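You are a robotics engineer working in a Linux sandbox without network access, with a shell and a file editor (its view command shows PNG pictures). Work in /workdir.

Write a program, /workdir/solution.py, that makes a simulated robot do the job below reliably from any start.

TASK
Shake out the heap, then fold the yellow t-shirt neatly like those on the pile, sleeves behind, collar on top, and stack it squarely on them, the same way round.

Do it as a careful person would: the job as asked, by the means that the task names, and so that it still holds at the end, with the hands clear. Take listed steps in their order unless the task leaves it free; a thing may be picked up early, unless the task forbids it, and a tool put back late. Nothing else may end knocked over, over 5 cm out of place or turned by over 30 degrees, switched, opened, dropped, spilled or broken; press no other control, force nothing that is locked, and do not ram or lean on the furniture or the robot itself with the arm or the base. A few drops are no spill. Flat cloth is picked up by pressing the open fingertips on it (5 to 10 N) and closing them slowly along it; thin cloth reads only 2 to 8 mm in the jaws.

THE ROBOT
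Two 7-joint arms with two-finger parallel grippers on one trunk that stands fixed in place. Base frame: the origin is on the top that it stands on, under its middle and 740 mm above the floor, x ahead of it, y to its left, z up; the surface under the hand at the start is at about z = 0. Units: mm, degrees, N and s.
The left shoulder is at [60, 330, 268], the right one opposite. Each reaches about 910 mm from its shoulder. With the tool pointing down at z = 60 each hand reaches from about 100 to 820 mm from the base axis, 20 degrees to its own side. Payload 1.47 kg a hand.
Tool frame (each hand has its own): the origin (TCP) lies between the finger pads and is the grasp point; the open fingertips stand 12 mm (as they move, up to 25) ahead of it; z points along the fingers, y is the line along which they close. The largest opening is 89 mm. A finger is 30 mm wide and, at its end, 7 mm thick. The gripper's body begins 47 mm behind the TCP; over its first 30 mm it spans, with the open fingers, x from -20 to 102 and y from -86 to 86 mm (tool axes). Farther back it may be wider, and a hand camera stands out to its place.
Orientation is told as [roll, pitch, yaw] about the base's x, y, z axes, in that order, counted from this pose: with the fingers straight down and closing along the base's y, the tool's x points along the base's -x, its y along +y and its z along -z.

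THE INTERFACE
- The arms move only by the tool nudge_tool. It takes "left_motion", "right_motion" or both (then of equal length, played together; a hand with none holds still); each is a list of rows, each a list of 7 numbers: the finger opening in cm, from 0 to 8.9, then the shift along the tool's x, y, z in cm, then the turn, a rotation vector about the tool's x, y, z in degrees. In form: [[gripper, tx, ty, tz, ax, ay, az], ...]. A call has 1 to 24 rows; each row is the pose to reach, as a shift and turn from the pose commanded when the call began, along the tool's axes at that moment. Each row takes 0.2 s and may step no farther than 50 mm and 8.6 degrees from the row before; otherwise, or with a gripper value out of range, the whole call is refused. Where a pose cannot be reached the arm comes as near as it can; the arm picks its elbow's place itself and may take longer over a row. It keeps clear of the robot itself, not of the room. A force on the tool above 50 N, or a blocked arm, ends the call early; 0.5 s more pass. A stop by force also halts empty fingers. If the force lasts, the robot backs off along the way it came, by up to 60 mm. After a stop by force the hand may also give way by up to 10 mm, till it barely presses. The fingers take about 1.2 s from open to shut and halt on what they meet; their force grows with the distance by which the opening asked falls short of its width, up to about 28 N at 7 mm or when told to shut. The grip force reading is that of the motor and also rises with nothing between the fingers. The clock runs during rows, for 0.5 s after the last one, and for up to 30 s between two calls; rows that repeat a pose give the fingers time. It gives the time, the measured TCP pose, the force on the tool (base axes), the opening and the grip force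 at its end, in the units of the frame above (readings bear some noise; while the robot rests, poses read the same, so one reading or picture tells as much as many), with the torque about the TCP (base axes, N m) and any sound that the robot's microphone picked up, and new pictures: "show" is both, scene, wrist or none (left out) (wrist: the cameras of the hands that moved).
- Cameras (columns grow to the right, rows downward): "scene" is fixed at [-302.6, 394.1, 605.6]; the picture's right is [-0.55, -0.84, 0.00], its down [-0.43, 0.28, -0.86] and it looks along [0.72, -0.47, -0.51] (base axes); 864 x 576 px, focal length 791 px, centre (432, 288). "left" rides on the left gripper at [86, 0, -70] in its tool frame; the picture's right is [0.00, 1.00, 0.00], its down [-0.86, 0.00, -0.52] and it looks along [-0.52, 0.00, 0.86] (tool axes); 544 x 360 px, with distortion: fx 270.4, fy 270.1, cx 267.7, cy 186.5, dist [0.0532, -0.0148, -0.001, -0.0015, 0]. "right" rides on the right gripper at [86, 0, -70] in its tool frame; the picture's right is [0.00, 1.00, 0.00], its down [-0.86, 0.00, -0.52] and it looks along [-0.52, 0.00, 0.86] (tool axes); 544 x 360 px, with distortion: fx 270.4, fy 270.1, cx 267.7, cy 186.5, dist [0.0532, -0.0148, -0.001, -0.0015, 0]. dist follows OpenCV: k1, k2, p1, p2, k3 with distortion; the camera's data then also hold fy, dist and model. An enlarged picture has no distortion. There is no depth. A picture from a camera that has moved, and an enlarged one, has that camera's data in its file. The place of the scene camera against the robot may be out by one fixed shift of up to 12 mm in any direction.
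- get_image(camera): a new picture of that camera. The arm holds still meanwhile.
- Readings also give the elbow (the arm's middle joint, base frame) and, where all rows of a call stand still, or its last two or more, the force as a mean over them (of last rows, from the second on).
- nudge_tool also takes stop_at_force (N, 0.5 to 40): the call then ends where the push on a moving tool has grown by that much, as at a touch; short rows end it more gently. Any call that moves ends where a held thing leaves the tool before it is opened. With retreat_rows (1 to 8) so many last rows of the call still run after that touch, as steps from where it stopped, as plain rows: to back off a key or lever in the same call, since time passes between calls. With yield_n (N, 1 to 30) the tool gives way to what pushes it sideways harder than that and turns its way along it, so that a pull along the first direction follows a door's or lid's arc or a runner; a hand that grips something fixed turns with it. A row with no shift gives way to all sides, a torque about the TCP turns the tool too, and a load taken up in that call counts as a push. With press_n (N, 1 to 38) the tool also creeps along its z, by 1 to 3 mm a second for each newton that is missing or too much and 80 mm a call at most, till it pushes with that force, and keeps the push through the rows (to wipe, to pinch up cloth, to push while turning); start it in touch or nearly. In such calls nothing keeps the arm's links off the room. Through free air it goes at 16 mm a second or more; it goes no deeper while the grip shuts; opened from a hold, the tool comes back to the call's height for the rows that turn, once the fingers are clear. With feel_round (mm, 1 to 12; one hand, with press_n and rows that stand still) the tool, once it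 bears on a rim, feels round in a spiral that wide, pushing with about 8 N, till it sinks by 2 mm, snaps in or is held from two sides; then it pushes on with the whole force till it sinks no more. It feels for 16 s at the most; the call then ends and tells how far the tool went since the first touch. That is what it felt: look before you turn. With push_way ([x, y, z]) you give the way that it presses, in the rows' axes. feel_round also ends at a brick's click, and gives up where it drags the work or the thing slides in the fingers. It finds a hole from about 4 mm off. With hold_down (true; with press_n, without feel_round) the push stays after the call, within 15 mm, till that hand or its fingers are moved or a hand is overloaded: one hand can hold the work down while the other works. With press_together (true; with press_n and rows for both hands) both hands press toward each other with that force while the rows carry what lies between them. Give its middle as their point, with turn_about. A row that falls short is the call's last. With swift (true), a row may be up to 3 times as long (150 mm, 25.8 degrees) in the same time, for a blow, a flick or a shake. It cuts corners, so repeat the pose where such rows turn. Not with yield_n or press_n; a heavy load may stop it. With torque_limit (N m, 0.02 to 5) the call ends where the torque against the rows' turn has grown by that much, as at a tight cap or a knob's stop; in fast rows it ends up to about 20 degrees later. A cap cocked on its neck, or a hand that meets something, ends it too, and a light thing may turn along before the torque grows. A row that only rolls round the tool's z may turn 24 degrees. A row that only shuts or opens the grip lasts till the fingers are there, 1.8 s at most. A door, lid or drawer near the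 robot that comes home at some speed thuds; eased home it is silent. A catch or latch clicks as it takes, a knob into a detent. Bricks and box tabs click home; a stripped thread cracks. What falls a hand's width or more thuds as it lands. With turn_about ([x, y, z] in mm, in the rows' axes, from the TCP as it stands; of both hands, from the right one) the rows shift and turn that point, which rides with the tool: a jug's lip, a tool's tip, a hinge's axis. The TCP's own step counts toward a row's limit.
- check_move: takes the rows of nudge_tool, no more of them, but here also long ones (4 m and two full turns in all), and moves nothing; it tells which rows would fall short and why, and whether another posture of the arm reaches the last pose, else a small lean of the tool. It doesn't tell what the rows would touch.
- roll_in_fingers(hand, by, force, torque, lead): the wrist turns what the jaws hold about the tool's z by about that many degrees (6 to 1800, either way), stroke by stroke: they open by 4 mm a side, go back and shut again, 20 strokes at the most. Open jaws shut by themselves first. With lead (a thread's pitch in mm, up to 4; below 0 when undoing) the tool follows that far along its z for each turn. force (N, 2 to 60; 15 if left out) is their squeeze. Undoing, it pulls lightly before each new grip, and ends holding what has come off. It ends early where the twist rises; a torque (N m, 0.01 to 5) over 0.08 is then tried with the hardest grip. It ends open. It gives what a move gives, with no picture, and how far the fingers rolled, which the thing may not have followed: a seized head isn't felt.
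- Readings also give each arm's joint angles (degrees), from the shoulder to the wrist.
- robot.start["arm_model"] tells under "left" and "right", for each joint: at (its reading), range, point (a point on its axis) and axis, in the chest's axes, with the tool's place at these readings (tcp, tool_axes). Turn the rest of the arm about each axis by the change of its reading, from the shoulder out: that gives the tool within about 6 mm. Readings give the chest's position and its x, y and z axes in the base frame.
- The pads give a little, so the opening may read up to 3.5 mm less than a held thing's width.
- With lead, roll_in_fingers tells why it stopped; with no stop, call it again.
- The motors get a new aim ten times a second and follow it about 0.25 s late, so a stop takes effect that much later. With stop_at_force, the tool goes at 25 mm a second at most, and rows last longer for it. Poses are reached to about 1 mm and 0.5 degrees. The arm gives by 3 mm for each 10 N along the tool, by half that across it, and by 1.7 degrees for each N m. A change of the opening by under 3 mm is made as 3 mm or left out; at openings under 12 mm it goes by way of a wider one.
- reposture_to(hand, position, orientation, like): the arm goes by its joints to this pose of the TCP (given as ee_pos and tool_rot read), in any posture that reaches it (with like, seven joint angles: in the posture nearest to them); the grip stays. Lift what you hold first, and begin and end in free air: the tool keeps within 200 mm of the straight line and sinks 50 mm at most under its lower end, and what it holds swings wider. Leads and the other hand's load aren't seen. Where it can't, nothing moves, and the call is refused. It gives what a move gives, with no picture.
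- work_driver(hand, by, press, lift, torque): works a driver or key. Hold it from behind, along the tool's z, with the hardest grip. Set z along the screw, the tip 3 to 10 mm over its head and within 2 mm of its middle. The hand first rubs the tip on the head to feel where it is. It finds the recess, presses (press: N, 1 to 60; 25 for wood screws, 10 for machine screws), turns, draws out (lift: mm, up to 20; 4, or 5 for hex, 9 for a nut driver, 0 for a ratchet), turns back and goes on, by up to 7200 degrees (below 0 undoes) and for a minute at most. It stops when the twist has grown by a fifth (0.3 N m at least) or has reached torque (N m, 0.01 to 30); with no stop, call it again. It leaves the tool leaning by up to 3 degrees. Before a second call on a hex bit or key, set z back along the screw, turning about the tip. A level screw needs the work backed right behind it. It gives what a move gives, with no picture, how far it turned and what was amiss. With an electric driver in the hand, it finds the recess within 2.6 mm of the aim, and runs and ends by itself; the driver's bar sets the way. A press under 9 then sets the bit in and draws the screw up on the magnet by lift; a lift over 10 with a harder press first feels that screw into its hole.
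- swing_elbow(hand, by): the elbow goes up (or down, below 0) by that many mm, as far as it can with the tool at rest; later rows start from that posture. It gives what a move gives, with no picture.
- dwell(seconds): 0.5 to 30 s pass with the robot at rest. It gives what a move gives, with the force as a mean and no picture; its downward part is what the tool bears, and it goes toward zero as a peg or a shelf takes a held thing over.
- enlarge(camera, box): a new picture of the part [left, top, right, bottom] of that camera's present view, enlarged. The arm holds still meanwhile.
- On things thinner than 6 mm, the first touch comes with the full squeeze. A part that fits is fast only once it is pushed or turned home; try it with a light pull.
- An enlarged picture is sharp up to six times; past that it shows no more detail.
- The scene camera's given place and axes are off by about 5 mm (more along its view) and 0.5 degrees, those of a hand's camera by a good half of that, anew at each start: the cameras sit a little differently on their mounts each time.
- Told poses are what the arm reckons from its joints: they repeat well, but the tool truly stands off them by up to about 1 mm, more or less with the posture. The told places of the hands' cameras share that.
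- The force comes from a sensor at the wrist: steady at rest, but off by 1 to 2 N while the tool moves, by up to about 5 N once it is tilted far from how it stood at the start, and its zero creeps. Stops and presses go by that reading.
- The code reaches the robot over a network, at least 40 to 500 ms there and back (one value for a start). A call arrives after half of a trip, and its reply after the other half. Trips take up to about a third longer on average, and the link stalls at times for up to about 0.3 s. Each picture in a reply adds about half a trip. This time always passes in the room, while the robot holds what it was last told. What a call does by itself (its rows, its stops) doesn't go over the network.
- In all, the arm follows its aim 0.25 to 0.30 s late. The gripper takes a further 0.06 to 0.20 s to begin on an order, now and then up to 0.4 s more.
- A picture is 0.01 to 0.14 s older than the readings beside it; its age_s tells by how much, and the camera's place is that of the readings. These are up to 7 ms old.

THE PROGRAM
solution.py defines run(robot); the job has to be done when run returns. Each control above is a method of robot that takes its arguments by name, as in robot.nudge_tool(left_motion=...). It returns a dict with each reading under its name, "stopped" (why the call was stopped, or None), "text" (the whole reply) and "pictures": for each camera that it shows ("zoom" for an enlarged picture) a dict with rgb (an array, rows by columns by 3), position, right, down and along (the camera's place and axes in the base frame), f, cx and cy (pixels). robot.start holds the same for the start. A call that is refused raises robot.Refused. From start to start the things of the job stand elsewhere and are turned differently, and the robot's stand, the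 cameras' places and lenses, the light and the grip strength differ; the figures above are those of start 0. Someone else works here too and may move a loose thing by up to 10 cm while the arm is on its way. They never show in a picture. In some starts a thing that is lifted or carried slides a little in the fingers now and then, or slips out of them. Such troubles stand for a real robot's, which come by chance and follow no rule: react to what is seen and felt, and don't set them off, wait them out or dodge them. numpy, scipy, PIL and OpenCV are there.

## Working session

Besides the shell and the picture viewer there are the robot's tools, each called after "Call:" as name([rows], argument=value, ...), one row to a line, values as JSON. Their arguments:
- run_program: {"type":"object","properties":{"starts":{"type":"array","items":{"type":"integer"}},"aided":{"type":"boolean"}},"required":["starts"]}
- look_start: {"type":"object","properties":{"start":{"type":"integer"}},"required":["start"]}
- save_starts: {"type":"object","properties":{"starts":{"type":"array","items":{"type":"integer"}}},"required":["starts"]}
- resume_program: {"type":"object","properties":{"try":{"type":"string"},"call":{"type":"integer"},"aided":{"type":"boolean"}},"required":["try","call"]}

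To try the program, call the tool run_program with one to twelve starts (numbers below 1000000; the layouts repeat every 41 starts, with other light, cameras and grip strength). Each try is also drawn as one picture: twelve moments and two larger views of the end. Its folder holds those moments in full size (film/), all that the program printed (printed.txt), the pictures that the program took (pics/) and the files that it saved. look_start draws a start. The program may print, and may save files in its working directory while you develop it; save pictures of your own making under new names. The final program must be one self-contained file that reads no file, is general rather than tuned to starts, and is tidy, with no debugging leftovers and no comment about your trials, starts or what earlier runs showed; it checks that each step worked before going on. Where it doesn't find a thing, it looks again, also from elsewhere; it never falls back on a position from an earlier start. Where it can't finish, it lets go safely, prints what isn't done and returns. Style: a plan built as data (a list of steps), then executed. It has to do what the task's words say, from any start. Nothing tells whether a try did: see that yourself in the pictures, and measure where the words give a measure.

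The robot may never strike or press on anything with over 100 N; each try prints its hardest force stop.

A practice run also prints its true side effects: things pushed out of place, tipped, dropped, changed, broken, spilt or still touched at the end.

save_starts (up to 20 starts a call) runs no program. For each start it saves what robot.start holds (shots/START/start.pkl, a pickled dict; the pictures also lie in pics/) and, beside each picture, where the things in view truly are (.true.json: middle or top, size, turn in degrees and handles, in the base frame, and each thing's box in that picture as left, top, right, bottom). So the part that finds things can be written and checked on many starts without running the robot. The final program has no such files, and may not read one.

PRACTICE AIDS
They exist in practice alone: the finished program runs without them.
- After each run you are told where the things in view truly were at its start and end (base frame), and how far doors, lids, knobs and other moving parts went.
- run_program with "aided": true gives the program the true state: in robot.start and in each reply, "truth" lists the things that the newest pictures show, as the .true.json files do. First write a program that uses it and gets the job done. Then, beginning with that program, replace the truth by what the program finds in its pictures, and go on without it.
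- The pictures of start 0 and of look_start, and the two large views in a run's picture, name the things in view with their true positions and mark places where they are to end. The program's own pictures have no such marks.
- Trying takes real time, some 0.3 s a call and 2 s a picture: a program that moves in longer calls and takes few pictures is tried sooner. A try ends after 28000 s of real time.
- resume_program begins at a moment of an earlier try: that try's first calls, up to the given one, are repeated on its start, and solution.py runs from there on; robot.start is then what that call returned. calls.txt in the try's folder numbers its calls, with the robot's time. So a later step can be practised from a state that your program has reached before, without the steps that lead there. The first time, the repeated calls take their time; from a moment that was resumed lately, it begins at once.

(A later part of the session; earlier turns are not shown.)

```bash
cd /workdir && ls && wc -l src/*.py && cat src/g_job.py
```

```text
dev
old
pics
runs
shots
solution.py
src
start0
  280 src/a_arms.py
  102 src/b_vision.py
  109 src/c_shapes.py
  199 src/d_hands.py
  215 src/e_pile.py
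  214 src/f_folder.py
  300 src/g_job.py
 1419 total


BENCH = Grid((20, 620), (-390, 390), 1.5)
ROOM = Grid((-150, 620), (-800, 800), 4)
LOOKOUTS = ((330, 110), (260, 200), (400, 280))
PILE_TOP, STACK_TOP, PILE_SIZE = 42, 62, {"length": 217, "width": 176}
STAGE_SLACK, HOME_SLACK = (45, 25, 9), (24, 24, 12)
NEAREST_X, HALF_FOLD_X = 90, 320
MOST_PUSHES, MOST_SETBACKS = 6, 16
COLLAR_OVER = True


def lookout(hand, place=LOOKOUTS[0]):
    return Pose.at((place[0], SIDE[hand] * place[1]), 440, 0, (26, 0), OPEN)


def by_hands(tips):
    return dict(zip(HANDS, sorted(tips, key=lambda tip: -tip[1])))


class Job:
    """The steps of the job, and the checks that tell whether each has worked."""

    def __init__(self, robot):
        self.hands = Folder(robot)
        self.shirt = self.frame = self.packet = self.stack = None
        self.pile = self.pile_hand = self.home = self.lane = None
        self.hem_side, self.last_corner = -1, None

    def photos(self, place):
        hands = self.hands
        for hand in HANDS:
            if abs(hands.pose[hand].y) > 350 or abs(hands.joints(hand)[0] - SHOULDER_TURN) > 110:
                hands.swing(hand, lookout(hand), hands.upright(hand, lookout(hand), SHOULDER_TURN))
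        hands.go_to({hand: lookout(hand, place) for hand in HANDS}, show="wrist")
        photos = [Photo(hands.reply["pictures"][hand]) for hand in HANDS]
        hands.square_elbows()
        return photos

    def look(self, z=3):
        """Finds the shirt on the table, from other places too if need be; it stays None if there is none."""
        self.shirt = None
        for place in LOOKOUTS:
            view = TopView(self.photos(place), BENCH, z)
            view.cloth &= ~BENCH.fill(self.pile.outline(25))
            patches = [Patch(view, mask) for mask in view.patches(12000)]
            if patches:
                self.shirt = min(patches, key=lambda patch: abs(patch.middle[1]))
                return
        raise Setback("the shirt is not to be seen")

    def pile_patch(self, place, z):
        """The pile from straight above, from a second and a third place if it does not show whole."""
        for shift in ((0, 0), (50, 30), (-40, -30)):
            view = self.hands.view_from_above(self.pile_hand, place + shift, z)
            patch = min((Patch(view, mask) for mask in view.patches(15000)), default=None,
                        key=lambda patch: np.linalg.norm(patch.middle - place))
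            if patch and patch.area > 30000 and np.linalg.norm(patch.middle - place) < 70:
                return patch
            place = patch.middle if patch else place
        raise Setback("the pile is not to be seen")

    def look_at_pile(self):
        patch = self.pile_patch(self.pile.middle, STACK_TOP if self.stack else PILE_TOP)
        block = block_around(patch, self.pile.angle)
        self.pile = (block.moved_like(self.stack.block, self.stack.pile) if self.stack else block)._replace(**PILE_SIZE)

    def find_pile(self):
        for place in LOOKOUTS:
            view = TopView(self.photos(place), ROOM, PILE_TOP)
            middles = [ROOM.places(mask).mean(0) for mask in view.patches(8000)]
            if len(middles) > 1:
                middle = max(middles, key=lambda middle: abs(middle[1]))
                self.pile_hand = "left" if middle[1] > 0 else "right"
                patch = self.pile_patch(middle, PILE_TOP)
                block = block_around(patch)
                near, far = collar_lines(patch, block)
                self.pile = block._replace(angle=block.angle + 180 * (far > near), **PILE_SIZE)
                self.lane = table_end(patch) - 55
                return

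    def pile_is_known(self):
        return self.pile is not None

    @property
    def collar_side(self):
        """The end along x at which the collar of the open shirt has to lie, to end up like the pile's."""
        return 1 if self.pile.along[0] > 0 else -1

    def shake_out(self):
        """Shakes the shirt by its farthest tips; where that has not opened it, by the corners that hung lowest."""
        self.look()
        ends = self.shirt.far_ends()
        if self.lies_flat(slack=14):
            ends = list(self.sleeve_tips().values())
        elif self.last_corner is not None:
            ends = self.shirt.tip(self.last_corner - self.shirt.middle, self.last_corner), self.shirt.tip((-1, 0))
        self.last_corner = None
        self.hands.shake_by_sleeves(self.shirt, by_hands(ends), 1)
        self.hem_side, self.last_corner = -1, self.hands.pose["left" if ends[1][1] > ends[0][1] else "right"].xy
        self.look()

    def hem_shows(self):
        corners = hem_corners(self.shirt, np.array([self.hem_side, 0.0]))
        return self.shirt.area > 72000 and 265 < np.linalg.norm(corners["left"] - corners["right"]) < 350

    def spread(self):
        """Hangs the shirt by its hem and lays it flat; a far hem is then unrolled by drawing the shirt near."""
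        self.last_corner = None
        self.hands.shake_by_hem(self.shirt, self.hem_side)
        self.look()
        near = self.shirt.tip((-1, 0))[0]
        spots = [(near + 55, self.shirt.middle[1] + side * 105) for side in (1, -1)]
        if self.hem_side > 0 and near > NEAREST_X + 15 and self.shirt.depth(spots).min() > 5:
            self.hands.drag(by_hands(np.array(spots)), np.array([NEAREST_X - near, 0]))
            self.look()

    def lies_flat(self, folded_sides=(), slack=7):
        angles = [90 + 90 * self.collar_side] if folded_sides else range(0, 360, 45)
        frame, misses = fit_outline(self.shirt, folded_sides, angles)
        if misses.mean() > slack or misses.max() > 4.5 * slack:
            return False
        self.frame = frame
        return True

    def sleeve_tips(self):
        return by_hands(self.shirt.tip(side * self.frame.side, self.frame.place(130, side * 200)) for side in (1, -1))

    def shows_front(self):
        return front_neckline(self.shirt, self.frame) > 0.018

    def askew(self):
        """By how much the open shirt is turned from the way that it has to lie."""
        return abs(wrap(self.frame.angle - 90 - 90 * self.collar_side))

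    def turn(self):
        """Lays the open shirt smooth and face down, with its collar at the right end."""
        if self.lies_turned():
            return
        face_up, askew, tips = self.shows_front(), self.askew(), self.sleeve_tips()
        if face_up == (askew < 90):
            left_at = self.hands.turn_by_sleeves(self.shirt, tips)
            self.look()
            tips = {OTHER[hand]: self.shirt.tip(left_at[hand] - left_at[OTHER[hand]], left_at[hand]) for hand in HANDS}
        if face_up or askew > 30:
            self.hands.shake_by_sleeves(self.shirt, tips, self.collar_side)
            self.look()
        self.hem_side = -self.collar_side
        if self.hem_shows():
            self.spread()

    def lies_turned(self):
        return self.lies_flat(slack=4.6) and self.askew() < 12 and not self.shows_front()

    def fold_side(self, side, sleeve_landing):
        frame = centred_on_collar(self.shirt, self.frame)
        outward = side * frame.side
        sleeve = np.clip(frame.local(self.shirt.tip(outward, frame.place(130, side * 200)))[0], 90, 150) - 15
        flaps = [Flap(self.shirt.edge(frame.place(u), outward), frame.place(u, side * (PACKET_HALF_WIDTH + bend)), landing)
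                 for u, bend, landing in ((sleeve, 11, sleeve_landing), (SHIRT_LENGTH - 28, 3, 14))]
        self.hands.fold(flaps, -outward, SIDE_BITE)
        self.look(8)

    def fold_in_half(self):
        """Folds the collar's end over onto the hem's, so that its half has the packet's length."""
        frame = self.frame
        way = frame.along * (1 if COLLAR_OVER else self.collar_side)
        crease = frame.place(frame.local(self.shirt.tip(-frame.along))[0] + PACKET_LENGTH + 21)
        flaps = [Flap(self.shirt.edge(frame.place(200, v), -way), crease, 26) for v in (70, -70)]
        self.hands.fold(flaps, way, END_BITE, np.clip(HALF_FOLD_X - crease[0], 0, 65))
        self.look(22)

    def is_packet(self):
        packet = self.packet = block_around(self.shirt, (90 - 90 * self.collar_side) * COLLAR_OVER)
        return (160 < packet.length < 255 and abs(packet.width - 2 * PACKET_HALF_WIDTH) < 22
                and self.shirt.area > 0.82 * packet.length * packet.width)

    def stage(self):
        side = SIDE[self.pile_hand]
        return self.pile._replace(middle=np.multiply(STAGE, [1, side]), angle=wrap(3 * side, self.pile.angle, 180))

    def push_pile(self, goal, slack):
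        """Pushes the pile toward a goal, looking after each push, till it is there or no push would help."""
        for _ in range(MOST_PUSHES):
            trip = Trip(goal, slack, max(self.lane, self.home.middle[0] + 15), not self.stack)
            end = self.pile.off(goal, slack) > 1 and self.hands.push(self.pile_hand, self.pile, trip)
            if not end:
                return
            self.pile = end
            self.look_at_pile()

    def push_pile_near(self):
        self.look_at_pile()
        self.home = self.home or self.pile
        self.push_pile(self.stage(), STAGE_SLACK)

    def both_are_ready(self):
        return self.pile.off(self.stage(), STAGE_SLACK) < NEAR_ENOUGH and self.is_packet()

    def stack_packet(self):
        self.look(22)
        if not self.is_packet():
            raise Setback("the packet has come undone")
        self.hands.carry(self.shirt, self.packet, self.pile, PILE_TOP)
        self.look_at_stack()

    def look_at_stack(self):
        patch = self.pile_patch(self.pile.middle, STACK_TOP)
        self.stack = Stack(block_around(patch, self.pile.angle), self.pile, self.pile.gap_to(patch.rim.T).max())

    def is_stacked(self):
        return self.stack is not None and self.stack.overhang < 27

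    def push_pile_back(self):
        self.look_at_pile()
        self.push_pile(self.home, HOME_SLACK)

    def pile_is_home(self):
        return self.home is None or self.pile.off(self.home, HOME_SLACK) < NEAR_ENOUGH

    def survey(self):
        """Looks for the shirt on the table, and else on the pile."""
        with suppress(Setback, self.hands.robot.Refused):
            if not self.is_stacked():
                self.look(8)
        with suppress(Setback, self.hands.robot.Refused):
            if not (self.shirt or self.stack or self.pile_is_home()):
                self.look_at_stack()

    def gather(self):
        """Takes the shirt up wherever it lies, from the pile too, and lays it across the bench."""
        spot = self.shirt.places[self.shirt.depth(self.shirt.places).argmax()] if self.shirt else self.pile.middle
        self.stack = self.last_corner = None
        self.hands.gather(spot, -SIDE[self.pile_hand])
        self.look()

    def lies_clear(self):
        return self.pile.gap_to(self.shirt.rim.T).min() > 35


Step = namedtuple("Step", "name action check")

PUSH_NEAR = Step("push the pile near", Job.push_pile_near, Job.both_are_ready)
PUT_BACK = Step("push the pile back", Job.push_pile_back, Job.pile_is_home)
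GATHER = Step("gather the shirt up", Job.gather, Job.lies_clear)
FOLD = [
    Step("shake out the heap", Job.shake_out, Job.hem_shows),
    Step("spread the shirt", Job.spread, Job.lies_flat),
    Step("turn it face down", Job.turn, Job.lies_turned),
    Step("fold one side in", partial(Job.fold_side, side=1, sleeve_landing=16), partial(Job.lies_flat, folded_sides=(1,))),
    Step("fold the other side in", partial(Job.fold_side, side=-1, sleeve_landing=28),
         partial(Job.lies_flat, folded_sides=(1, -1))),
    Step("fold it in half", Job.fold_in_half, Job.is_packet),
    PUSH_NEAR,
    Step("stack the shirt", Job.stack_packet, Job.is_stacked),
]
PLAN = [Step("find the pile", Job.find_pile, Job.pile_is_known), *FOLD, PUT_BACK]


def attempt(job, step):
    """Does a step and tells whether it has worked; if not, the hands are left empty."""
    try:
        step.action(job)
        if step.check(job):
            return True
        print(f"{step.name}: it has not come out right")
    except (Setback, job.hands.robot.Refused) as setback:
        print(f"{step.name}: {setback}")
        job.hands.let_go()
    return False


def steps_left(job, failed, stuck):
    """The plan from here on, by a fresh look at how far the job has come; when stuck, the folding begins anew."""
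    if not job.pile_is_known():
        return PLAN
    job.survey()
    if job.is_stacked():
        return [PUT_BACK]
    tried = FOLD[:FOLD.index(failed) + 1] if job.shirt and failed in FOLD and not stuck else []
    done = max((number for number, step in enumerate(tried, 1) if step.check(job)), default=0)
    if PUSH_NEAR in FOLD[done + 1:] and not job.pile_is_home():
        return [*([] if job.shirt and job.lies_clear() else [GATHER]), PUT_BACK, *PLAN[1:]]
    if failed is FOLD[0] and stuck and job.shirt and job.last_corner is None:
        return [GATHER, *PLAN[1:]]
    return PLAN[1 + done:]


def run(robot):
    job, steps, failures = Job(robot), PLAN, [None]
    while steps and len(failures) <= MOST_SETBACKS:
        if attempt(job, steps[0]):
            steps = steps[1:]
        else:
            failures.append(steps[0])
            steps = steps_left(job, steps[0], failures[-1] is failures[-2])
    if job.pile_is_home() or attempt(job, PUT_BACK):
        steps = [step for step in steps if step is not PUT_BACK]
    for step in steps:
        print("Not done:", step.name)
```

```bash
cd /workdir && cat src/f_folder.py
```

```text
HANG_X = 310
SLEEVE_HANG, HEM_HANG = 410, 465

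Flap = namedtuple("Flap", "edge crease landing")
Bite = namedtuple("Bite", "opening inset surface")
Lay = namedtuple("Lay", "start end high low lean")

SLEEVE_LAYS = {1: Lay((110, 0), (480, 0), 375, 33, 0), -1: Lay((530, 0), (180, 0), 375, 33, 0)}
HEM_LAYS = {1: Lay((145, 0), (522, 0), 440, 50, 20), -1: Lay((511, 0), (116, 0), 440, 50, 20)}
SIDE_BITE, END_BITE = Bite(40, 12, 3), Bite(40, 42, 6)


def abreast(twists, middle, z, half, line=90, lean=(0, 0)):
    """Both hands holding the shirt, on a line that runs from the right one to the left one."""
    return {hand: eased(hand, Pose.at(np.add(middle, SIDE[hand] * half * heading(line)), z, twists[hand] + line, lean))
            for hand in HANDS}


def in_turn(*stations):
    return {hand: [station[hand] for station in stations] for hand in HANDS}


def lowering(twists, lay, half, line=90):
    """The stations at which a hanging shirt is drawn out on the table, the wrists leaning back over it at the end."""
    run = np.subtract(lay.end, lay.start)
    back = -lay.lean * unit(run)
    return [abreast(twists, lay.start, lay.high + 15, half, line),
            *(abreast(twists, lay.start + 0.96 * share * run, lay.high + (lay.low + 9 - lay.high) * share, half, line,
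                      back * max(2 * share - 1, 0)) for share in np.linspace(0, 1, 5)),
            abreast(twists, lay.end, lay.low, half, line, back)]


class Folder(Mover):
    """Shakes, lays, folds and carries the shirt with both hands."""

    def lifting(self, spots, closing, opening, slide=(0, 0)):
        """The stations of a pinch at these spots and just above it, and the hands' turn against their line."""
        pinches = {hand: self.pinch_pose(hand, spots[hand], closing, opening) for hand in HANDS}
        lifted = {hand: eased(hand, pose.but(xy=pose.xy + slide, z=110, grip=0)) for hand, pose in pinches.items()}
        line = wrap(angle_of(spots["left"] - spots["right"]), 90)
        return [pinches, lifted], {hand: pose.yaw - line for hand, pose in pinches.items()}

    def hang(self, spots, closing, opening, z, half, slide=(0, 0)):
        """Lifts the shirt by two spots till it hangs freely between the hands; returns their turn against their line."""
        stations, twists = self.lifting(spots, closing, opening, slide)
        ways = self.approach([in_turn(*stations, abreast(twists, (HANG_X, 0), z, half))])
        self.pinch({hand: way[0] for hand, way in ways.items()}, opening, slide)
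        self.move({hand: way[1:] for hand, way in ways.items()})
        self.check_hold(HANDS)
        return {hand: way[-1].yaw - 90 for hand, way in ways.items()}

    def shake_and_lay(self, twists, z, half, lay):
        """Shakes the hanging shirt and draws it out on the table."""
        hold = dict(self.pose)
        strokes = [(30, -50), (-30, 30), (30, -50), (-30, 30), (0, 0), (0, 0)]
        self.move({hand: [hold[hand].but(x=HANG_X + ahead, y=SIDE[hand] * half, z=z + up) for ahead, up in strokes]
                   for hand in HANDS}, step=140, swift=True)
        run = unit(np.subtract(lay.end, lay.start))
        options = [in_turn(*lowering(twists, lay._replace(start=lay.start + cut * run), half)) for cut in range(0, 200, 30)]
        if self.room(options[0]) < AMPLE_ROOM:
            for hand in HANDS:
                self.raise_elbow(hand)
        ways = next((ways for ways in options if self.room(ways) > 0), None)
        if ways is None:
            raise Setback("no room to lay the shirt out")
        self.move(ways, step=35)
        self.check_hold(HANDS)
        self.release()

    def shake_by_sleeves(self, patch, tips, direction):
        """Hangs the shirt taut between these tips, shakes it and lays it away from the robot (1) or toward it (-1)."""
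        span = tips["left"] - tips["right"]
        spots = {hand: patch.inward(tips[hand], 24) for hand in HANDS}
        twists = self.hang(spots, across(span), 44, SLEEVE_HANG, max(125, np.linalg.norm(span) / 2 - 35))
        self.play(self.divide(in_turn(abreast(twists, (HANG_X, 0), SLEEVE_HANG, 270)), 10, 7), stop_at_force=2)
        half = (self.pose["left"].y - self.pose["right"].y) / 2 - 5
        self.shake_and_lay(twists, SLEEVE_HANG, half, SLEEVE_LAYS[direction])

    def shake_by_hem(self, patch, direction):
        """Hangs the shirt by its hem, which lies in that direction along x, and lays it flat with the hem there again."""
        toward = np.array([direction, 0.0])
        corners = hem_corners(patch, toward)
        hem = unit(corners["left"] - corners["right"])
        inward = across(hem) * -np.sign(across(hem) @ toward)
        spots = {hand: patch.edge(corners[hand] - 22 * SIDE[hand] * hem + 60 * inward, -inward) + 15 * inward
                 for hand in HANDS}
        half = np.linalg.norm(spots["left"] - spots["right"]) / 2
        twists = self.hang(spots, inward, 40, HEM_HANG, half, slide=20 * inward)
        self.shake_and_lay(twists, HEM_HANG, half + 2, HEM_LAYS[direction])

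    def turn_by_sleeves(self, patch, tips):
        """Lays the shirt down a quarter turn round; returns where each hand has left its sleeve."""
        spots = {hand: patch.inward(tips[hand], 24) for hand in HANDS}
        stations, twists = self.lifting(spots, across(tips["left"] - tips["right"]), 44)
        plans = []
        for side in (1, -1):
            lay = Lay((HANG_X + 10, -150 * side), (HANG_X, 100 * side), 340, 33, 0)
            plans.append(in_turn(*stations, abreast(twists, (HANG_X + 10, 0), 370, 165),
                                 abreast(twists, (HANG_X + 10, -75 * side), 370, 165, 90 + 45 * side),
                                 *lowering(twists, lay, 165, 90 + 90 * side)))
        ways = self.approach(plans)
        self.pinch({hand: way[0] for hand, way in ways.items()}, 44)
        self.move({hand: way[1:] for hand, way in ways.items()}, step=35)
        self.check_hold(HANDS)
        self.release()
        return {hand: way[-1].xy for hand, way in ways.items()}

    def drag(self, spots, shift):
        """Draws the cloth along the table under the fingertips, which unrolls its trailing edge."""
        opening = 30
        ends = [{hand: self.pinch_pose(hand, spots[hand] + shift, heading(SIDE[hand] * line), opening) for hand in HANDS}
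                for line in (90, 45, 135, 0)]
        ways = self.approach([{hand: [pose.but(xy=pose.xy - shift), pose] for hand, pose in poses.items()} for poses in ends])
        self.press({hand: way[0] for hand, way in ways.items()}, [(share * shift, opening) for share in np.linspace(0, 1, 7)])
        self.release(opening)

    def fold(self, flaps, way, bite, draw=0):
        """Pinches two places on an edge, draws the cloth back that far and carries them that way over their creases."""
        opening, inset, surface = bite
        sweep = 35
        slide = way * opening / 2

        def arc(hand, flap, splay):
            spot = flap.edge + inset * way
            first = self.pinch_pose(hand, spot, way, opening, surface)
            poses = [self.touching(spot, surface, first.yaw, first.lean + splay, opening)]
            radius = (flap.crease - spot - slide) @ way
            for share in np.linspace(0, 1, 7):
                xy = spot + slide + way * (radius * (1 - np.cos(np.pi * share)) - draw)
                z = surface + share * (flap.landing - surface) + (0.8 * radius + 6) * np.sin(np.pi * share)
                poses.append(self.touching(xy, z, first.yaw, eased(hand, self.touching(xy, z, first.yaw, splay)).lean))
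            return poses + [self.hover(hand, poses[-1].but(xy=poses[-1].xy + sweep * way, grip=36))]

        apart = across(way) * np.sign(across(way) @ (flaps[0].edge - flaps[1].edge))
        orders = sorted((HANDS, HANDS[::-1]), key=lambda hands: -SIDE[hands[0]] * (apart[1] - apart[0] * way[1]))
        ways = self.approach([{hand: arc(hand, flap, sign * splay * apart) for hand, flap, sign in zip(hands, flaps, (1, -1))}
                              for hands in orders for splay in (0, 12)])
        self.pinch({hand: poses[0] for hand, poses in ways.items()}, opening, slide)
        self.move({hand: poses[1 if draw else 2:-1] for hand, poses in ways.items()}, step=25)
        self.check_hold(HANDS)
        self.release(36, sweep * way)

    def carry(self, patch, packet, pile, top):
        """Scoops up the packet by its fold, lets it hang and lays it on the pile, the fold coming down last."""
        lean, opening, depth, length, low = 45, 50, 22, PACKET_LENGTH, top + 16
        half, out = packet.width / 2 - 24, packet.along
        turn = wrap(pile.angle - packet.angle, 0, 180)
        fold, high = packet.place(packet.length / 2), top + length + 30
        end = pile.place(length / 2 - 26, 4)
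        start = end - pile.along * (length + 12)
        letting_go = [(2, 1, 14), (5, 2, 20), (8, 3, 26), (11, 4, 32), (14, 5, 36), (17, 6, 36), (32, 12, 36), (34, 35, 36), (27, 100, 36)]

        def way(hand):
            side = SIDE[hand] * np.sign(out[0])

            def at(middle, z, turned=turn, lean=0, grip=0):
                ahead = heading(packet.angle + turned)
                xy, yaw = middle + side * (half + 3) * across(ahead), packet.angle + turned - 90
                pose = self.touching(xy, z, yaw, lean * ahead + 5 * side * across(ahead), grip)
                return self.touching(xy, z, yaw, eased(hand, pose).lean, grip)

            under = patch.edge(packet.place(0, side * half), out) - out * (depth + opening / 2 * np.cos(np.radians(lean)))
            scoop = self.touching(under, 2, packet.angle - 90, lean * out + 5 * side * across(out), opening)
            rise = [at(fold - 20 * out, 45, 0, lean), at(fold - 40 * out, 0.7 * length, 0, 30), at(fold - 30 * out, high, 0, 18)]
            fall = [at(start + (end - start) * share, low + (top + length - low) * (1 - share) * (1 + 0.3 * share))
                    for share in np.linspace(0, 1, 7)]
            off = [at(end + shift * pile.along, low + up, grip=grip) for shift, up, grip in letting_go]
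            return [scoop, *rise, at(start, high), *fall, *off]

        ways = self.approach([{hand: way(hand) for hand in HANDS}], breaks=[4])
        before = {hand: poses[0].but(xy=poses[0].xy + (depth + 12) * out) for hand, poses in ways.items()}
        self.move({hand: [pose.raised(60), pose.raised(20), pose] for hand, pose in before.items()})
        self.move({hand: poses[:1] for hand, poses in ways.items()}, step=10)
        self.move({hand: [pose.but(grip=0)] for hand, pose in self.pose.items()})
        self.check_hold(HANDS)
        self.move({hand: poses[1:4] for hand, poses in ways.items()}, step=25)
        for hand in HANDS:
            self.raise_elbow(hand)
        self.check_hold(HANDS)
        self.move({hand: poses[4:5] * 6 for hand, poses in ways.items()}, step=25)
        self.move({hand: poses[5:-len(letting_go)] for hand, poses in ways.items()}, step=25)
        self.check_hold(HANDS)
        self.move({hand: poses[-len(letting_go):] for hand, poses in ways.items()}, step=20)

    def gather(self, spot, side):
        """Lifts the cloth at this spot with one hand and draws it out across the bench, coming from that side."""
        hand = "left" if spot[1] > 0 else "right"
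        self.stand_aside(OTHER[hand])
        plans = []
        for closing in heading(np.arange(0, 180, 45)).T:
            pinch = self.pinch_pose(hand, spot, closing, 44)
            places = [(*spot, 200), (HANG_X, 0, 450), (420, 110 * side, 400), (220, -30 * side, 50)]
            plans.append({hand: [pinch, *(eased(hand, Pose(*place, pinch.yaw, 0, 0, 0)) for place in places)]})
        way = self.approach(plans)[hand]
        self.play(self.divide({hand: way[:1]}, 10, 7), stop_at_force=3)
        self.pinch({hand: self.pose[hand]}, 44)
        self.move({hand: way[1:]}, step=35)
        self.check_hold([hand])
        self.release()

    def let_go(self):
        """Puts down over the table whatever the hands hold, opens them and lifts them."""
        holding = [hand for hand in HANDS if not self.pose[hand].grip]
        shift = np.array([HANG_X, 0]) - np.mean([pose.xy for pose in self.pose.values()], axis=0)
        over = {hand: eased(hand, pose.but(xy=pose.xy + shift, lean=(0, 0))) for hand, pose in self.pose.items()}
        stages = [lambda: {hand: [pose.but(grip=max(pose.grip, 45))] for hand, pose in self.pose.items()},
                  lambda: {hand: [eased(hand, pose.but(z=max(pose.z, 160)))] for hand, pose in self.pose.items()}]
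        if any(self.pose[hand].z > 110 for hand in holding):
            stages.insert(0, lambda: {hand: [pose, eased(hand, pose.but(z=60))] for hand, pose in over.items()})
        for stage in stages:
            with suppress(Setback, self.robot.Refused):
                self.move(stage())
```

```bash
cd /workdir && cat src/d_hands.py && cat src/e_pile.py
```

```text
PINCH_FORCE = 8
AMPLE_ROOM = 18
SHOULDER_TURN = 70
LONGEST_SPAN = 615


def wrist_and_elbow(hand, pose):
    """Roughly how far the wrist is from the shoulder's axis and from the shoulder, and the elbow's x."""
    tool = pose.axes[:, 2]
    flange = pose.place - 269 * tool - [*SHOULDER[hand], 268]
    out = np.array([*unit(flange[:2]), 0])
    wrist = flange - 76 * unit(np.cross(tool, np.cross(out, tool)))
    radius, span = wrist @ out, np.linalg.norm(wrist)
    bend = np.arccos(np.clip((298**2 + span**2 - 351**2) / (2 * 298 * span), -1, 1))
    return radius, span, SHOULDER[hand][0] + out[0] * 298 * np.cos(np.arctan2(wrist[2], radius) + bend)


def eased(hand, pose, way=(1.0, 0.0)):
    """The pose, leant along that line just enough for the arm to be neither cramped nor stretched."""
    way = np.asarray(way) * (1 if (pose.xy - SHOULDER[hand]) @ way >= 0 else -1)
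    stretched = wrist_and_elbow(hand, pose)[1] > LONGEST_SPAN
    for lean in range(0, 44, 2):
        leant = pose.but(lean=pose.lean + lean * (-way if stretched else way))
        radius, span, elbow_x = wrist_and_elbow(hand, leant)
        if radius > 145 and elbow_x > -35 and span <= LONGEST_SPAN:
            break
    return leant


def wrist_turn(hand, pose):
    """The last joint's turn from its stop, 0 to 360."""
    out = (pose.place - 269 * pose.axes[:, 2])[:2] - SHOULDER[hand]
    return (pose.yaw - angle_of(out)) * SIDE[hand]


def wound(hand, way, period=180):
    """The way with each further half or whole turn of the jaws that the wrist allows."""
    ways = [[pose.but(yaw=pose.yaw + period * k) for pose in way] for k in range(-4, 5)]
    return [way for way in ways if all(8 < wrist_turn(hand, pose) < 352 for pose in way)]


def staged(ways, breaks):
    """The ways cut before these way points, where the elbows are to be raised."""
    cuts = [0, *breaks, None]
    return [{hand: way[start:end] for hand, way in ways.items()} for start, end in zip(cuts, cuts[1:])]


def camera_gap(ways):
    """A quick measure of the room between each hand's camera and the other hand."""
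    gaps = []
    for poses in zip(*ways.values()):
        cameras = [pose.place + pose.axes @ [86, 0, -70] for pose in poses]
        bodies = [pose.place + pose.axes @ [0, 0, -70] for pose in poses]
        gaps += [np.linalg.norm(cameras[0] - cameras[1]) - 54]
        gaps += [np.linalg.norm(camera - body) - 65 for camera, body in zip(cameras, bodies[::-1])]
    return min(gaps)


class Hands(Arms):
    """Cloth handling with one hand or both."""

    def routes(self, goals):
        """Ways through free air to these poses: straight, or turning the hands while they are well apart."""
        def apart(hand, like, x=None):
            x = np.clip(like.x, 210, 450) if x is None else x
            return eased(hand, Pose.at((x, 170 * SIDE[hand]), 260, like.yaw, grip=goals[hand].grip))

        now = self.pose
        yield {hand: [goal] for hand, goal in goals.items()}
        yield {hand: [apart(hand, goal), goal] for hand, goal in goals.items()}
        yield {hand: [apart(hand, now[hand]), goal] for hand, goal in goals.items()}
        yield {hand: [apart(hand, now[hand]), apart(hand, now[hand], 345), apart(hand, goal, 345), apart(hand, goal), goal]
               for hand, goal in goals.items()}

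    def roomiest(self, options, stages_of=lambda option: [option]):
        """The first option with ample room, else the one with the most; None if all are too tight."""
        rated = []
        for option in options:
            stages = stages_of(option)
            rated.append((self.room(*stages), option))
            if rated[-1][0] >= AMPLE_ROOM and self.reachable(stages[0]):
                return option
        rated = sorted((pair for pair in rated if 0 < pair[0] < AMPLE_ROOM), key=lambda pair: -pair[0])
        return next((option for _, option in rated[:6] if self.reachable(stages_of(option)[0])), None)

    def travel(self, route, **options):
        """Moves empty hands through free air."""
        self.move({hand: way + way[-1:] for hand, way in route.items()}, step=60, turn=14, swift=True, **options)

    def go_to(self, goals, **options):
        route = self.roomiest(self.routes(goals))
        if route is None:
            for hand in goals:
                self.raise_elbow(hand)
            route = self.roomiest(self.routes(goals))
        if route is None:
            raise Setback("no free way for the arms")
        self.travel(route, **options)

    def approach(self, plans, breaks=()):
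        """Brings the hands over the start of the best of these plans, and returns it with its turn of the jaws."""
        def stages(option):
            route, ways = option
            first, *rest = staged(ways, breaks)
            return [{hand: route[hand] + way for hand, way in first.items()}, *rest]

        def options():
            for plan in plans:
                turned = [{}]
                for hand, way in plan.items():
                    turned = [{**ways, hand: option} for ways in turned for option in wound(hand, way)]
                for ways in turned:
                    if len(ways) == 1 or camera_gap(ways) > 0:
                        for route in self.routes({hand: self.hover(hand, way[0]) for hand, way in ways.items()}):
                            yield route, ways

        best = self.roomiest(options(), stages)
        if best is None:
            raise Setback("out of reach")
        self.travel(best[0])
        return best[1]

    def upright(self, hand, pose, shoulder_turn=None):
        """The joints that reach a pose with the elbow at its highest, or with the shoulder turned as given."""
        bearing = -SIDE[hand] * angle_of((pose.place - 269 * pose.axes[:, 2])[:2] - SHOULDER[hand])
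        joints = self.arm[hand].solve(np.array([bearing, 10, 0, 100, 0, 90, wrist_turn(hand, pose) - 180]), pose, 1.0)
        if shoulder_turn is None:
            return joints
        return self.arm[hand].solve(joints + (shoulder_turn - joints[0]) * np.array([1, 0, -1, 0, 0, 0, 0]), pose)

    def swing_room(self, hand, joints):
        """The least gap while the arm goes by its joints to that posture."""
        way = np.linspace(self.joints(hand), joints, 12)[1:]
        other = OTHER[hand]
        return room_left({hand: np.array([self.arm[hand].balls(stop, OPEN) for stop in way]),
                          other: self.arm[other].balls(self.joints(other), OPEN)[None]})

    def swing(self, hand, pose, joints):
        """Takes an empty hand to a pose by way of its joints."""
        turn = Rotation.from_matrix(pose.axes @ DOWN).as_euler("xyz", degrees=True)
        try:
            self.reply = self.robot.reposture_to(hand=hand, position=pose.place.tolist(), orientation=turn.tolist(),
                                                 like=joints.tolist())
        except self.robot.Refused as refusal:
            raise Setback(str(refusal)) from refusal
        self.read_pose(hand, pose.yaw, self.pose[hand].grip)

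    def square_elbows(self):
        """Brings the arms back to the posture in which the elbows give way sideways, not backward."""
        for hand in HANDS:
            if abs(self.joints(hand)[0] - SHOULDER_TURN) > 14:
                self.swing(hand, self.pose[hand], self.upright(hand, self.pose[hand], SHOULDER_TURN))

    @staticmethod
    def touching(xy, surface, yaw, lean=(0, 0), opening=0):
        """The pose in which the fingertips meet a level surface at this place."""
        pose = Pose.at(xy, 0, yaw, lean, opening)
        axes = pose.axes
        tips = axes[:, 2] * finger_reach(opening)
        drop = abs(axes[2, 0]) * 15 + abs(axes[2, 1]) * (opening / 2 + 7)
        return pose.but(xy=pose.xy - tips[:2], z=surface - tips[2] + drop)

    def pinch_pose(self, hand, xy, closing, opening=40, surface=3):
        """Fingertips on the cloth at this place, closing along that line."""
        yaw = angle_of(closing) - 90
        lean = eased(hand, self.touching(xy, surface, yaw, opening=opening), across(unit(closing))).lean
        return self.touching(xy, surface, yaw, lean, opening)

    @staticmethod
    def hover(hand, pose):
        return eased(hand, pose.raised(85))

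    def press(self, poses, strokes):
        """Presses the open fingertips on the cloth and keeps them pressed through these (shift, opening) pairs."""
        self.move({hand: [pose.raised(25), pose.raised(4)] for hand, pose in poses.items()}, step=35)
        self.play({hand: [pose, pose, *(pose.but(xy=pose.xy + shift, grip=grip) for shift, grip in strokes)]
                   for hand, pose in self.pose.items() if hand in poses}, press_n=PINCH_FORCE)

    def pinch(self, poses, opening, slide=(0, 0)):
        """Closes the fingers slowly along the cloth; a slide of half the opening keeps one finger in its place."""
        grips = [*range(opening - 4, 11, -4), 0, 0]
        self.press(poses, [(np.multiply(slide, 1 - grip / opening), grip) for grip in grips])
        self.check_hold(poses)

    def check_hold(self, hands):
        for hand in hands:
            if self.width(hand) < 0.4:
                raise Setback(f"the {hand} hand holds nothing")

    def release(self, opening=45, sweep=(0, 0)):
        """Opens both hands and lifts them off; with a sweep they first brush the edge that they held flat."""
        self.move({hand: [self.pose[hand].but(grip=opening)] for hand in HANDS})
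        swept = {hand: pose.but(xy=pose.xy + sweep) for hand, pose in self.pose.items()}
        options = [{hand: [pose, pose.but(xy=pose.xy + 0.2 * np.asarray(sweep)).raised(25),
                           self.hover(hand, pose.but(xy=pose.xy + [3 * ahead, 0], lean=pose.lean + [ahead, 0]))]
                    for hand, pose in swept.items()} for ahead in (0, 10, 20)]
        self.move(max(options, key=lambda ways: min(self.room(ways), AMPLE_ROOM)), step=18 if np.any(sweep) else 45)


class Block(namedtuple("Block", "middle angle length width")):
    """A folded shirt from above, or arrays of its poses with x and y first; the angle points from collar to fold."""

    @property
    def along(self):
        return heading(self.angle)

    def place(self, u, v=0.0):
        return Frame(self.middle, self.angle).place(u, v)

    def stop(self, index):
        return self._replace(middle=self.middle[:, index], angle=self.angle[index])

    def behind(self, face, gap=0):
        """Where the fingers stand that push it in this direction, counted from its own."""
        return self.middle - heading(self.angle + face) * ((self.width if face % 180 else self.length) / 2 + 15 + gap)

    def outline(self, margin):
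        return self.place((self.length / 2 + margin) * np.array([1, 1, -1, -1]), (self.width / 2 + margin) * np.array([1, -1, -1, 1]))

    def gap_to(self, place):
        (x, y), (cos, sin) = (place[0] - self.middle[0], place[1] - self.middle[1]), self.along
        return np.hypot(np.maximum(np.abs(x * cos + y * sin) - self.length / 2, 0),
                        np.maximum(np.abs(y * cos - x * sin) - self.width / 2, 0))

    def off(self, other, slack):
        """How far it is from the other block, in units of the slack in x, in y and in angle."""
        errors = np.stack([*(self.middle.T - other.middle).T, wrap(self.angle - other.angle)], axis=-1)
        return np.linalg.norm(errors / slack, axis=-1)

    def moved_like(self, before, after):
        """This block, shifted and turned as the one is against the other."""
        shift = Frame(before.middle, before.angle).local(after.middle)
        return self._replace(middle=self.place(*shift), angle=self.angle + wrap(after.angle - before.angle))


Stack = namedtuple("Stack", "block pile overhang")


def block_around(patch, angle_near=None):
    """The rectangle that a folded shirt fills, squared to its straight edges."""
    (x, y), sizes, angle = cv2.minAreaRect(patch.rim.astype(np.float32))
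    angle = angle + 90 * (sizes[1] > sizes[0]) if angle_near is None else wrap(angle, angle_near, 90)
    middle = np.array([x, y])
    for _ in range(2):
        frame = Frame(middle, angle)
        stations = np.linspace(-65, 65, 14)
        sides = [[side * frame.local(patch.edge(frame.place(u), side * frame.side))[1] for u in stations] for side in (1, -1)]
        left, right = (np.polyfit(stations, side, 1) for side in sides)
        u = frame.local(patch.rim)[0]
        middle = frame.place((u.max() + u.min()) / 2, (left[1] - right[1]) / 2)
        angle += np.degrees(left[0] - right[0]) / 2
    return Block(middle, angle, np.ptp(u), left[1] + right[1])


def collar_lines(patch, block):
    """How strong the lines are in the middle of the collar's end, and of the other end."""
    u, v = Frame(block.middle, block.angle).local(patch.places)
    lines = patch.view.creases()[patch.mask]
    inner = (patch.depth(patch.places) > 12) & (np.abs(v) < 55)
    return [lines[inner & (end * u > block.length / 2 - 75)].std() for end in (-1, 1)]


def table_end(patch):
    """How far ahead the wooden top reaches beside the bench, on the side of this pile."""
    view = patch.view
    top = (view.seen & (view.green < 0.07)) | (patch.depth_map > -12)
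    across_lane = np.sign(patch.middle[1]) * np.linspace(440, 530, 10)
    return next((x for x in range(int(patch.middle[0]), 480, 5)
                 if view.grid.sample(top, [(x, y) for y in across_lane]).mean() < 0.6), 480)


FOOT_CLEARANCE, UPRIGHT_REACH, WRIST_SHIFT = 100, 226, 4.6
BENCH_HALF_WIDTH, STAGE = 375, (355, 250)
PIVOT_LEAD, MOST_SLIP, MOST_CURVE = 35, 7, 0.3
MOST_SIDE_LEAN, BACK_LEAN, RUN_UP = 9, 4, 25
NEAR_ENOUGH = 1.5

Trip = namedtuple("Trip", "goal slack lane bare")


def pushed(block, face, length, slip, first_curve, last_curve):
    """The block's poses under steady two-finger pushes, one push for each of the values.

    A point a little ahead of its middle can be steered like a car, with a little slip to the side.
    """
    share = np.linspace(0, 1, 11)[:, None]
    angles = block.angle + length * share * (first_curve + (last_curve - first_curve) * share / 2)
    steps = heading((angles[1:] + angles[:-1]) / 2 + face + slip) * length / 10
    leads = PIVOT_LEAD * heading(angles + face)
    gone = np.pad(np.cumsum(steps, 1), ((0, 0), (1, 0), (0, 0)))
    return block._replace(middle=block.middle.reshape(2, 1, -1) + leads[:, :1] + gone - leads, angle=angles)


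def cramping(block, face, foot, bare, gap):
    """How much too near its foot the pushing arm's wrist is, and how much a lean to the left would help that."""
    out = block.behind(face, gap + (not bare) * BACK_LEAN * WRIST_SHIFT) - foot
    reach = np.linalg.norm(out, axis=0)
    return UPRIGHT_REACH - reach, (across(heading(block.angle + face)) * out).sum(0) / reach


def first_pushes(hand, block, trip):
    """The face and the poses of the first push of each good way to the goal in one or two pushes, the best first.

    Beside the bench the pile's middle stays behind the lane's x; a bare pile is not pushed from the bench's middle.
    """
    goal, slack, lane, bare = trip
    foot = SHOULDER[hand][:, None, None]
    clearance = min(FOOT_CLEARANCE, block.gap_to(SHOULDER[hand]), goal.gap_to(SHOULDER[hand]))

    def miss(end):
        off = end.off(goal, slack)
        return 20 * off + 50 * np.maximum(off - 0.5, 0)

    def paths(values, faces):
        start = block
        for face, part in zip(faces, values.reshape(len(faces), 4, -1)):
            path = pushed(start, face, *part)
            start = path.stop(-1)
            yield face, path, part

    def cost(values, faces):
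        total = 0
        for face, path, (length, slip, *curves) in paths(values, faces):
            (x, y), (cramp, sideways) = path.middle, cramping(path, face, foot, bare, RUN_UP * np.eye(11, 1))
            faults = [2 * (clearance - path.gap_to(foot)), 0.15 * (cramp + 10),
                      2 * (cramp - WRIST_SHIFT * MOST_SIDE_LEAN * np.abs(sideways)),
                      10 * (path.behind(face, 165)[0] - WORKPLACE_X[1]), x - max(block.middle[0], goal.middle[0] + 22, STAGE[0] + 30),
                      np.minimum(x - lane, np.abs(y) - BENCH_HALF_WIDTH), STAGE[1] - 15 - np.abs(y),
                      bare * (190 - np.abs(path.behind(face)[1]))]
            effort = 8 + length * (0.02 + 0.0005 * slip**2 + 0.4 * np.square(curves).sum(0))
            total += np.maximum(faults, 0).sum((0, 1)) + effort
        return total + miss(path.stop(-1))

    limits = [(15, 500), (-MOST_SLIP, MOST_SLIP), (-MOST_CURVE, MOST_CURVE), (-MOST_CURVE, MOST_CURVE)]
    turns = [()] if block.off(goal, slack) < NEAR_ENOUGH else [(), (90,), (-90,)]
    fits = []
    for faces in (face + np.array([0, *turn]) for face in (0, 90, 180, 270) for turn in turns):
        fit = optimize.differential_evolution(cost, limits * len(faces), args=(faces,), popsize=20, maxiter=120, tol=0.02,
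                                              seed=0, polish=False, vectorized=True, updating="deferred")
        face, path, _ = next(paths(fit.x, faces))
        fits.append((fit.fun, face, [block._replace(middle=middle, angle=angle)
                                     for middle, angle in zip(path.middle[..., 0].T, path.angle[:, 0])]))
    fits.sort(key=lambda fit: fit[0])
    return [(face, path) for total, face, path in fits if total < min(fits[0][0] + 50, miss(block))]


def drawn_up(hand, pose):
    """A pose above this one, with the wrist leant away from the arm's foot when it is near to it, but not backward."""
    out = pose.xy - SHOULDER[hand]
    return pose.raised(140).but(lean=np.maximum(unit(out), [0, -1]) * np.clip((360 - np.linalg.norm(out)) / 5, 0, 28))


class Mover(Hands):
    """Looks at the pile and slides it over the table with one hand."""

    def swing_over(self, hand, ways):
        """Swings the hand to the start of the roomiest of these ways, and returns that way; None if all are too tight."""
        rated = []
        for way in ways:
            joints = self.upright(hand, way[0])
            room = self.room({hand: way}, postures={hand: (way[0], joints)})
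            rated.append((min(room, self.swing_room(hand, joints), AMPLE_ROOM), way, joints))
            if rated[-1][0] == AMPLE_ROOM:
                break
        room, way, joints = max(rated, key=lambda option: option[0], default=(0, None, None))
        if room <= 0:
            return None
        self.swing(hand, way[0], joints)
        return way

    def stand_aside(self, hand):
        aside = Pose.at((400, 300 * SIDE[hand]), 400, 25 * SIDE[hand], (10, 0), OPEN)
        if np.linalg.norm(self.pose[hand].place - aside.place) > 20:
            self.go_to({hand: aside})

    def view_from_above(self, hand, place, z):
        """A top view of what lies at that place and height, without the bench's middle."""
        self.stand_aside(OTHER[hand])
        bearing = angle_of(place - SHOULDER[hand])
        yaws = [bearing + SIDE[hand] * turn for turn in (25, 55, 85, 335, 305)]
        if not self.swing_over(hand, [[Pose.at(place + 44 * heading(yaw), 400, yaw, 28 * heading(yaw), OPEN)] for yaw in yaws]):
            raise Setback("no free way to look at the pile")
        self.move({hand: [self.pose[hand].but(grip=OPEN)]}, show="wrist")
        grid = Grid(place[0] + np.array([-330, 330]), np.sort(SIDE[hand] * np.array([120, abs(place[1]) + 330])), 1.5)
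        return TopView([Photo(self.reply["pictures"][hand])], grid, z)

    def stroke(self, hand, face, path, bare):
        """The ways of a hand that pushes a block through these poses; its camera may pass over a bare pile."""
        def side_lean(stop, gap=0):
            cramp, sideways = cramping(stop, face, SHOULDER[hand], bare, gap)
            return np.sign(sideways) * np.clip(cramp / WRIST_SHIFT / max(abs(sideways), 0.3), 0, MOST_SIDE_LEAN)

        opening = np.interp(max(abs(side_lean(stop)) for stop in path), [3, MOST_SIDE_LEAN], [OPEN, 60])

        def behind(stop, gap=0):
            ahead = heading(stop.angle + face)
            lean = side_lean(stop, gap) * across(ahead) - (not bare) * BACK_LEAN * ahead
            return self.touching(stop.behind(face, gap), 2, stop.angle + face, lean, opening)

        first, last = behind(path[0], RUN_UP), behind(path[-1], 20)
        way = [drawn_up(hand, first), first, *map(behind, path), last, drawn_up(hand, last)]
        return wound(hand, way, 180 if bare else 360)

    def push(self, hand, block, trip):
        """Slides the block toward the goal with the open fingertips; returns where it should be, None if no push helps."""
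        for face, path in first_pushes(hand, block, trip):
            way = self.swing_over(hand, self.stroke(hand, face, path, trip.bare))
            if way and self.reachable({hand: way[1:]}):
                self.move({hand: way[1:2]})
                self.move({hand: way[2:]}, step=28)
                return path[-1]
        return None
```

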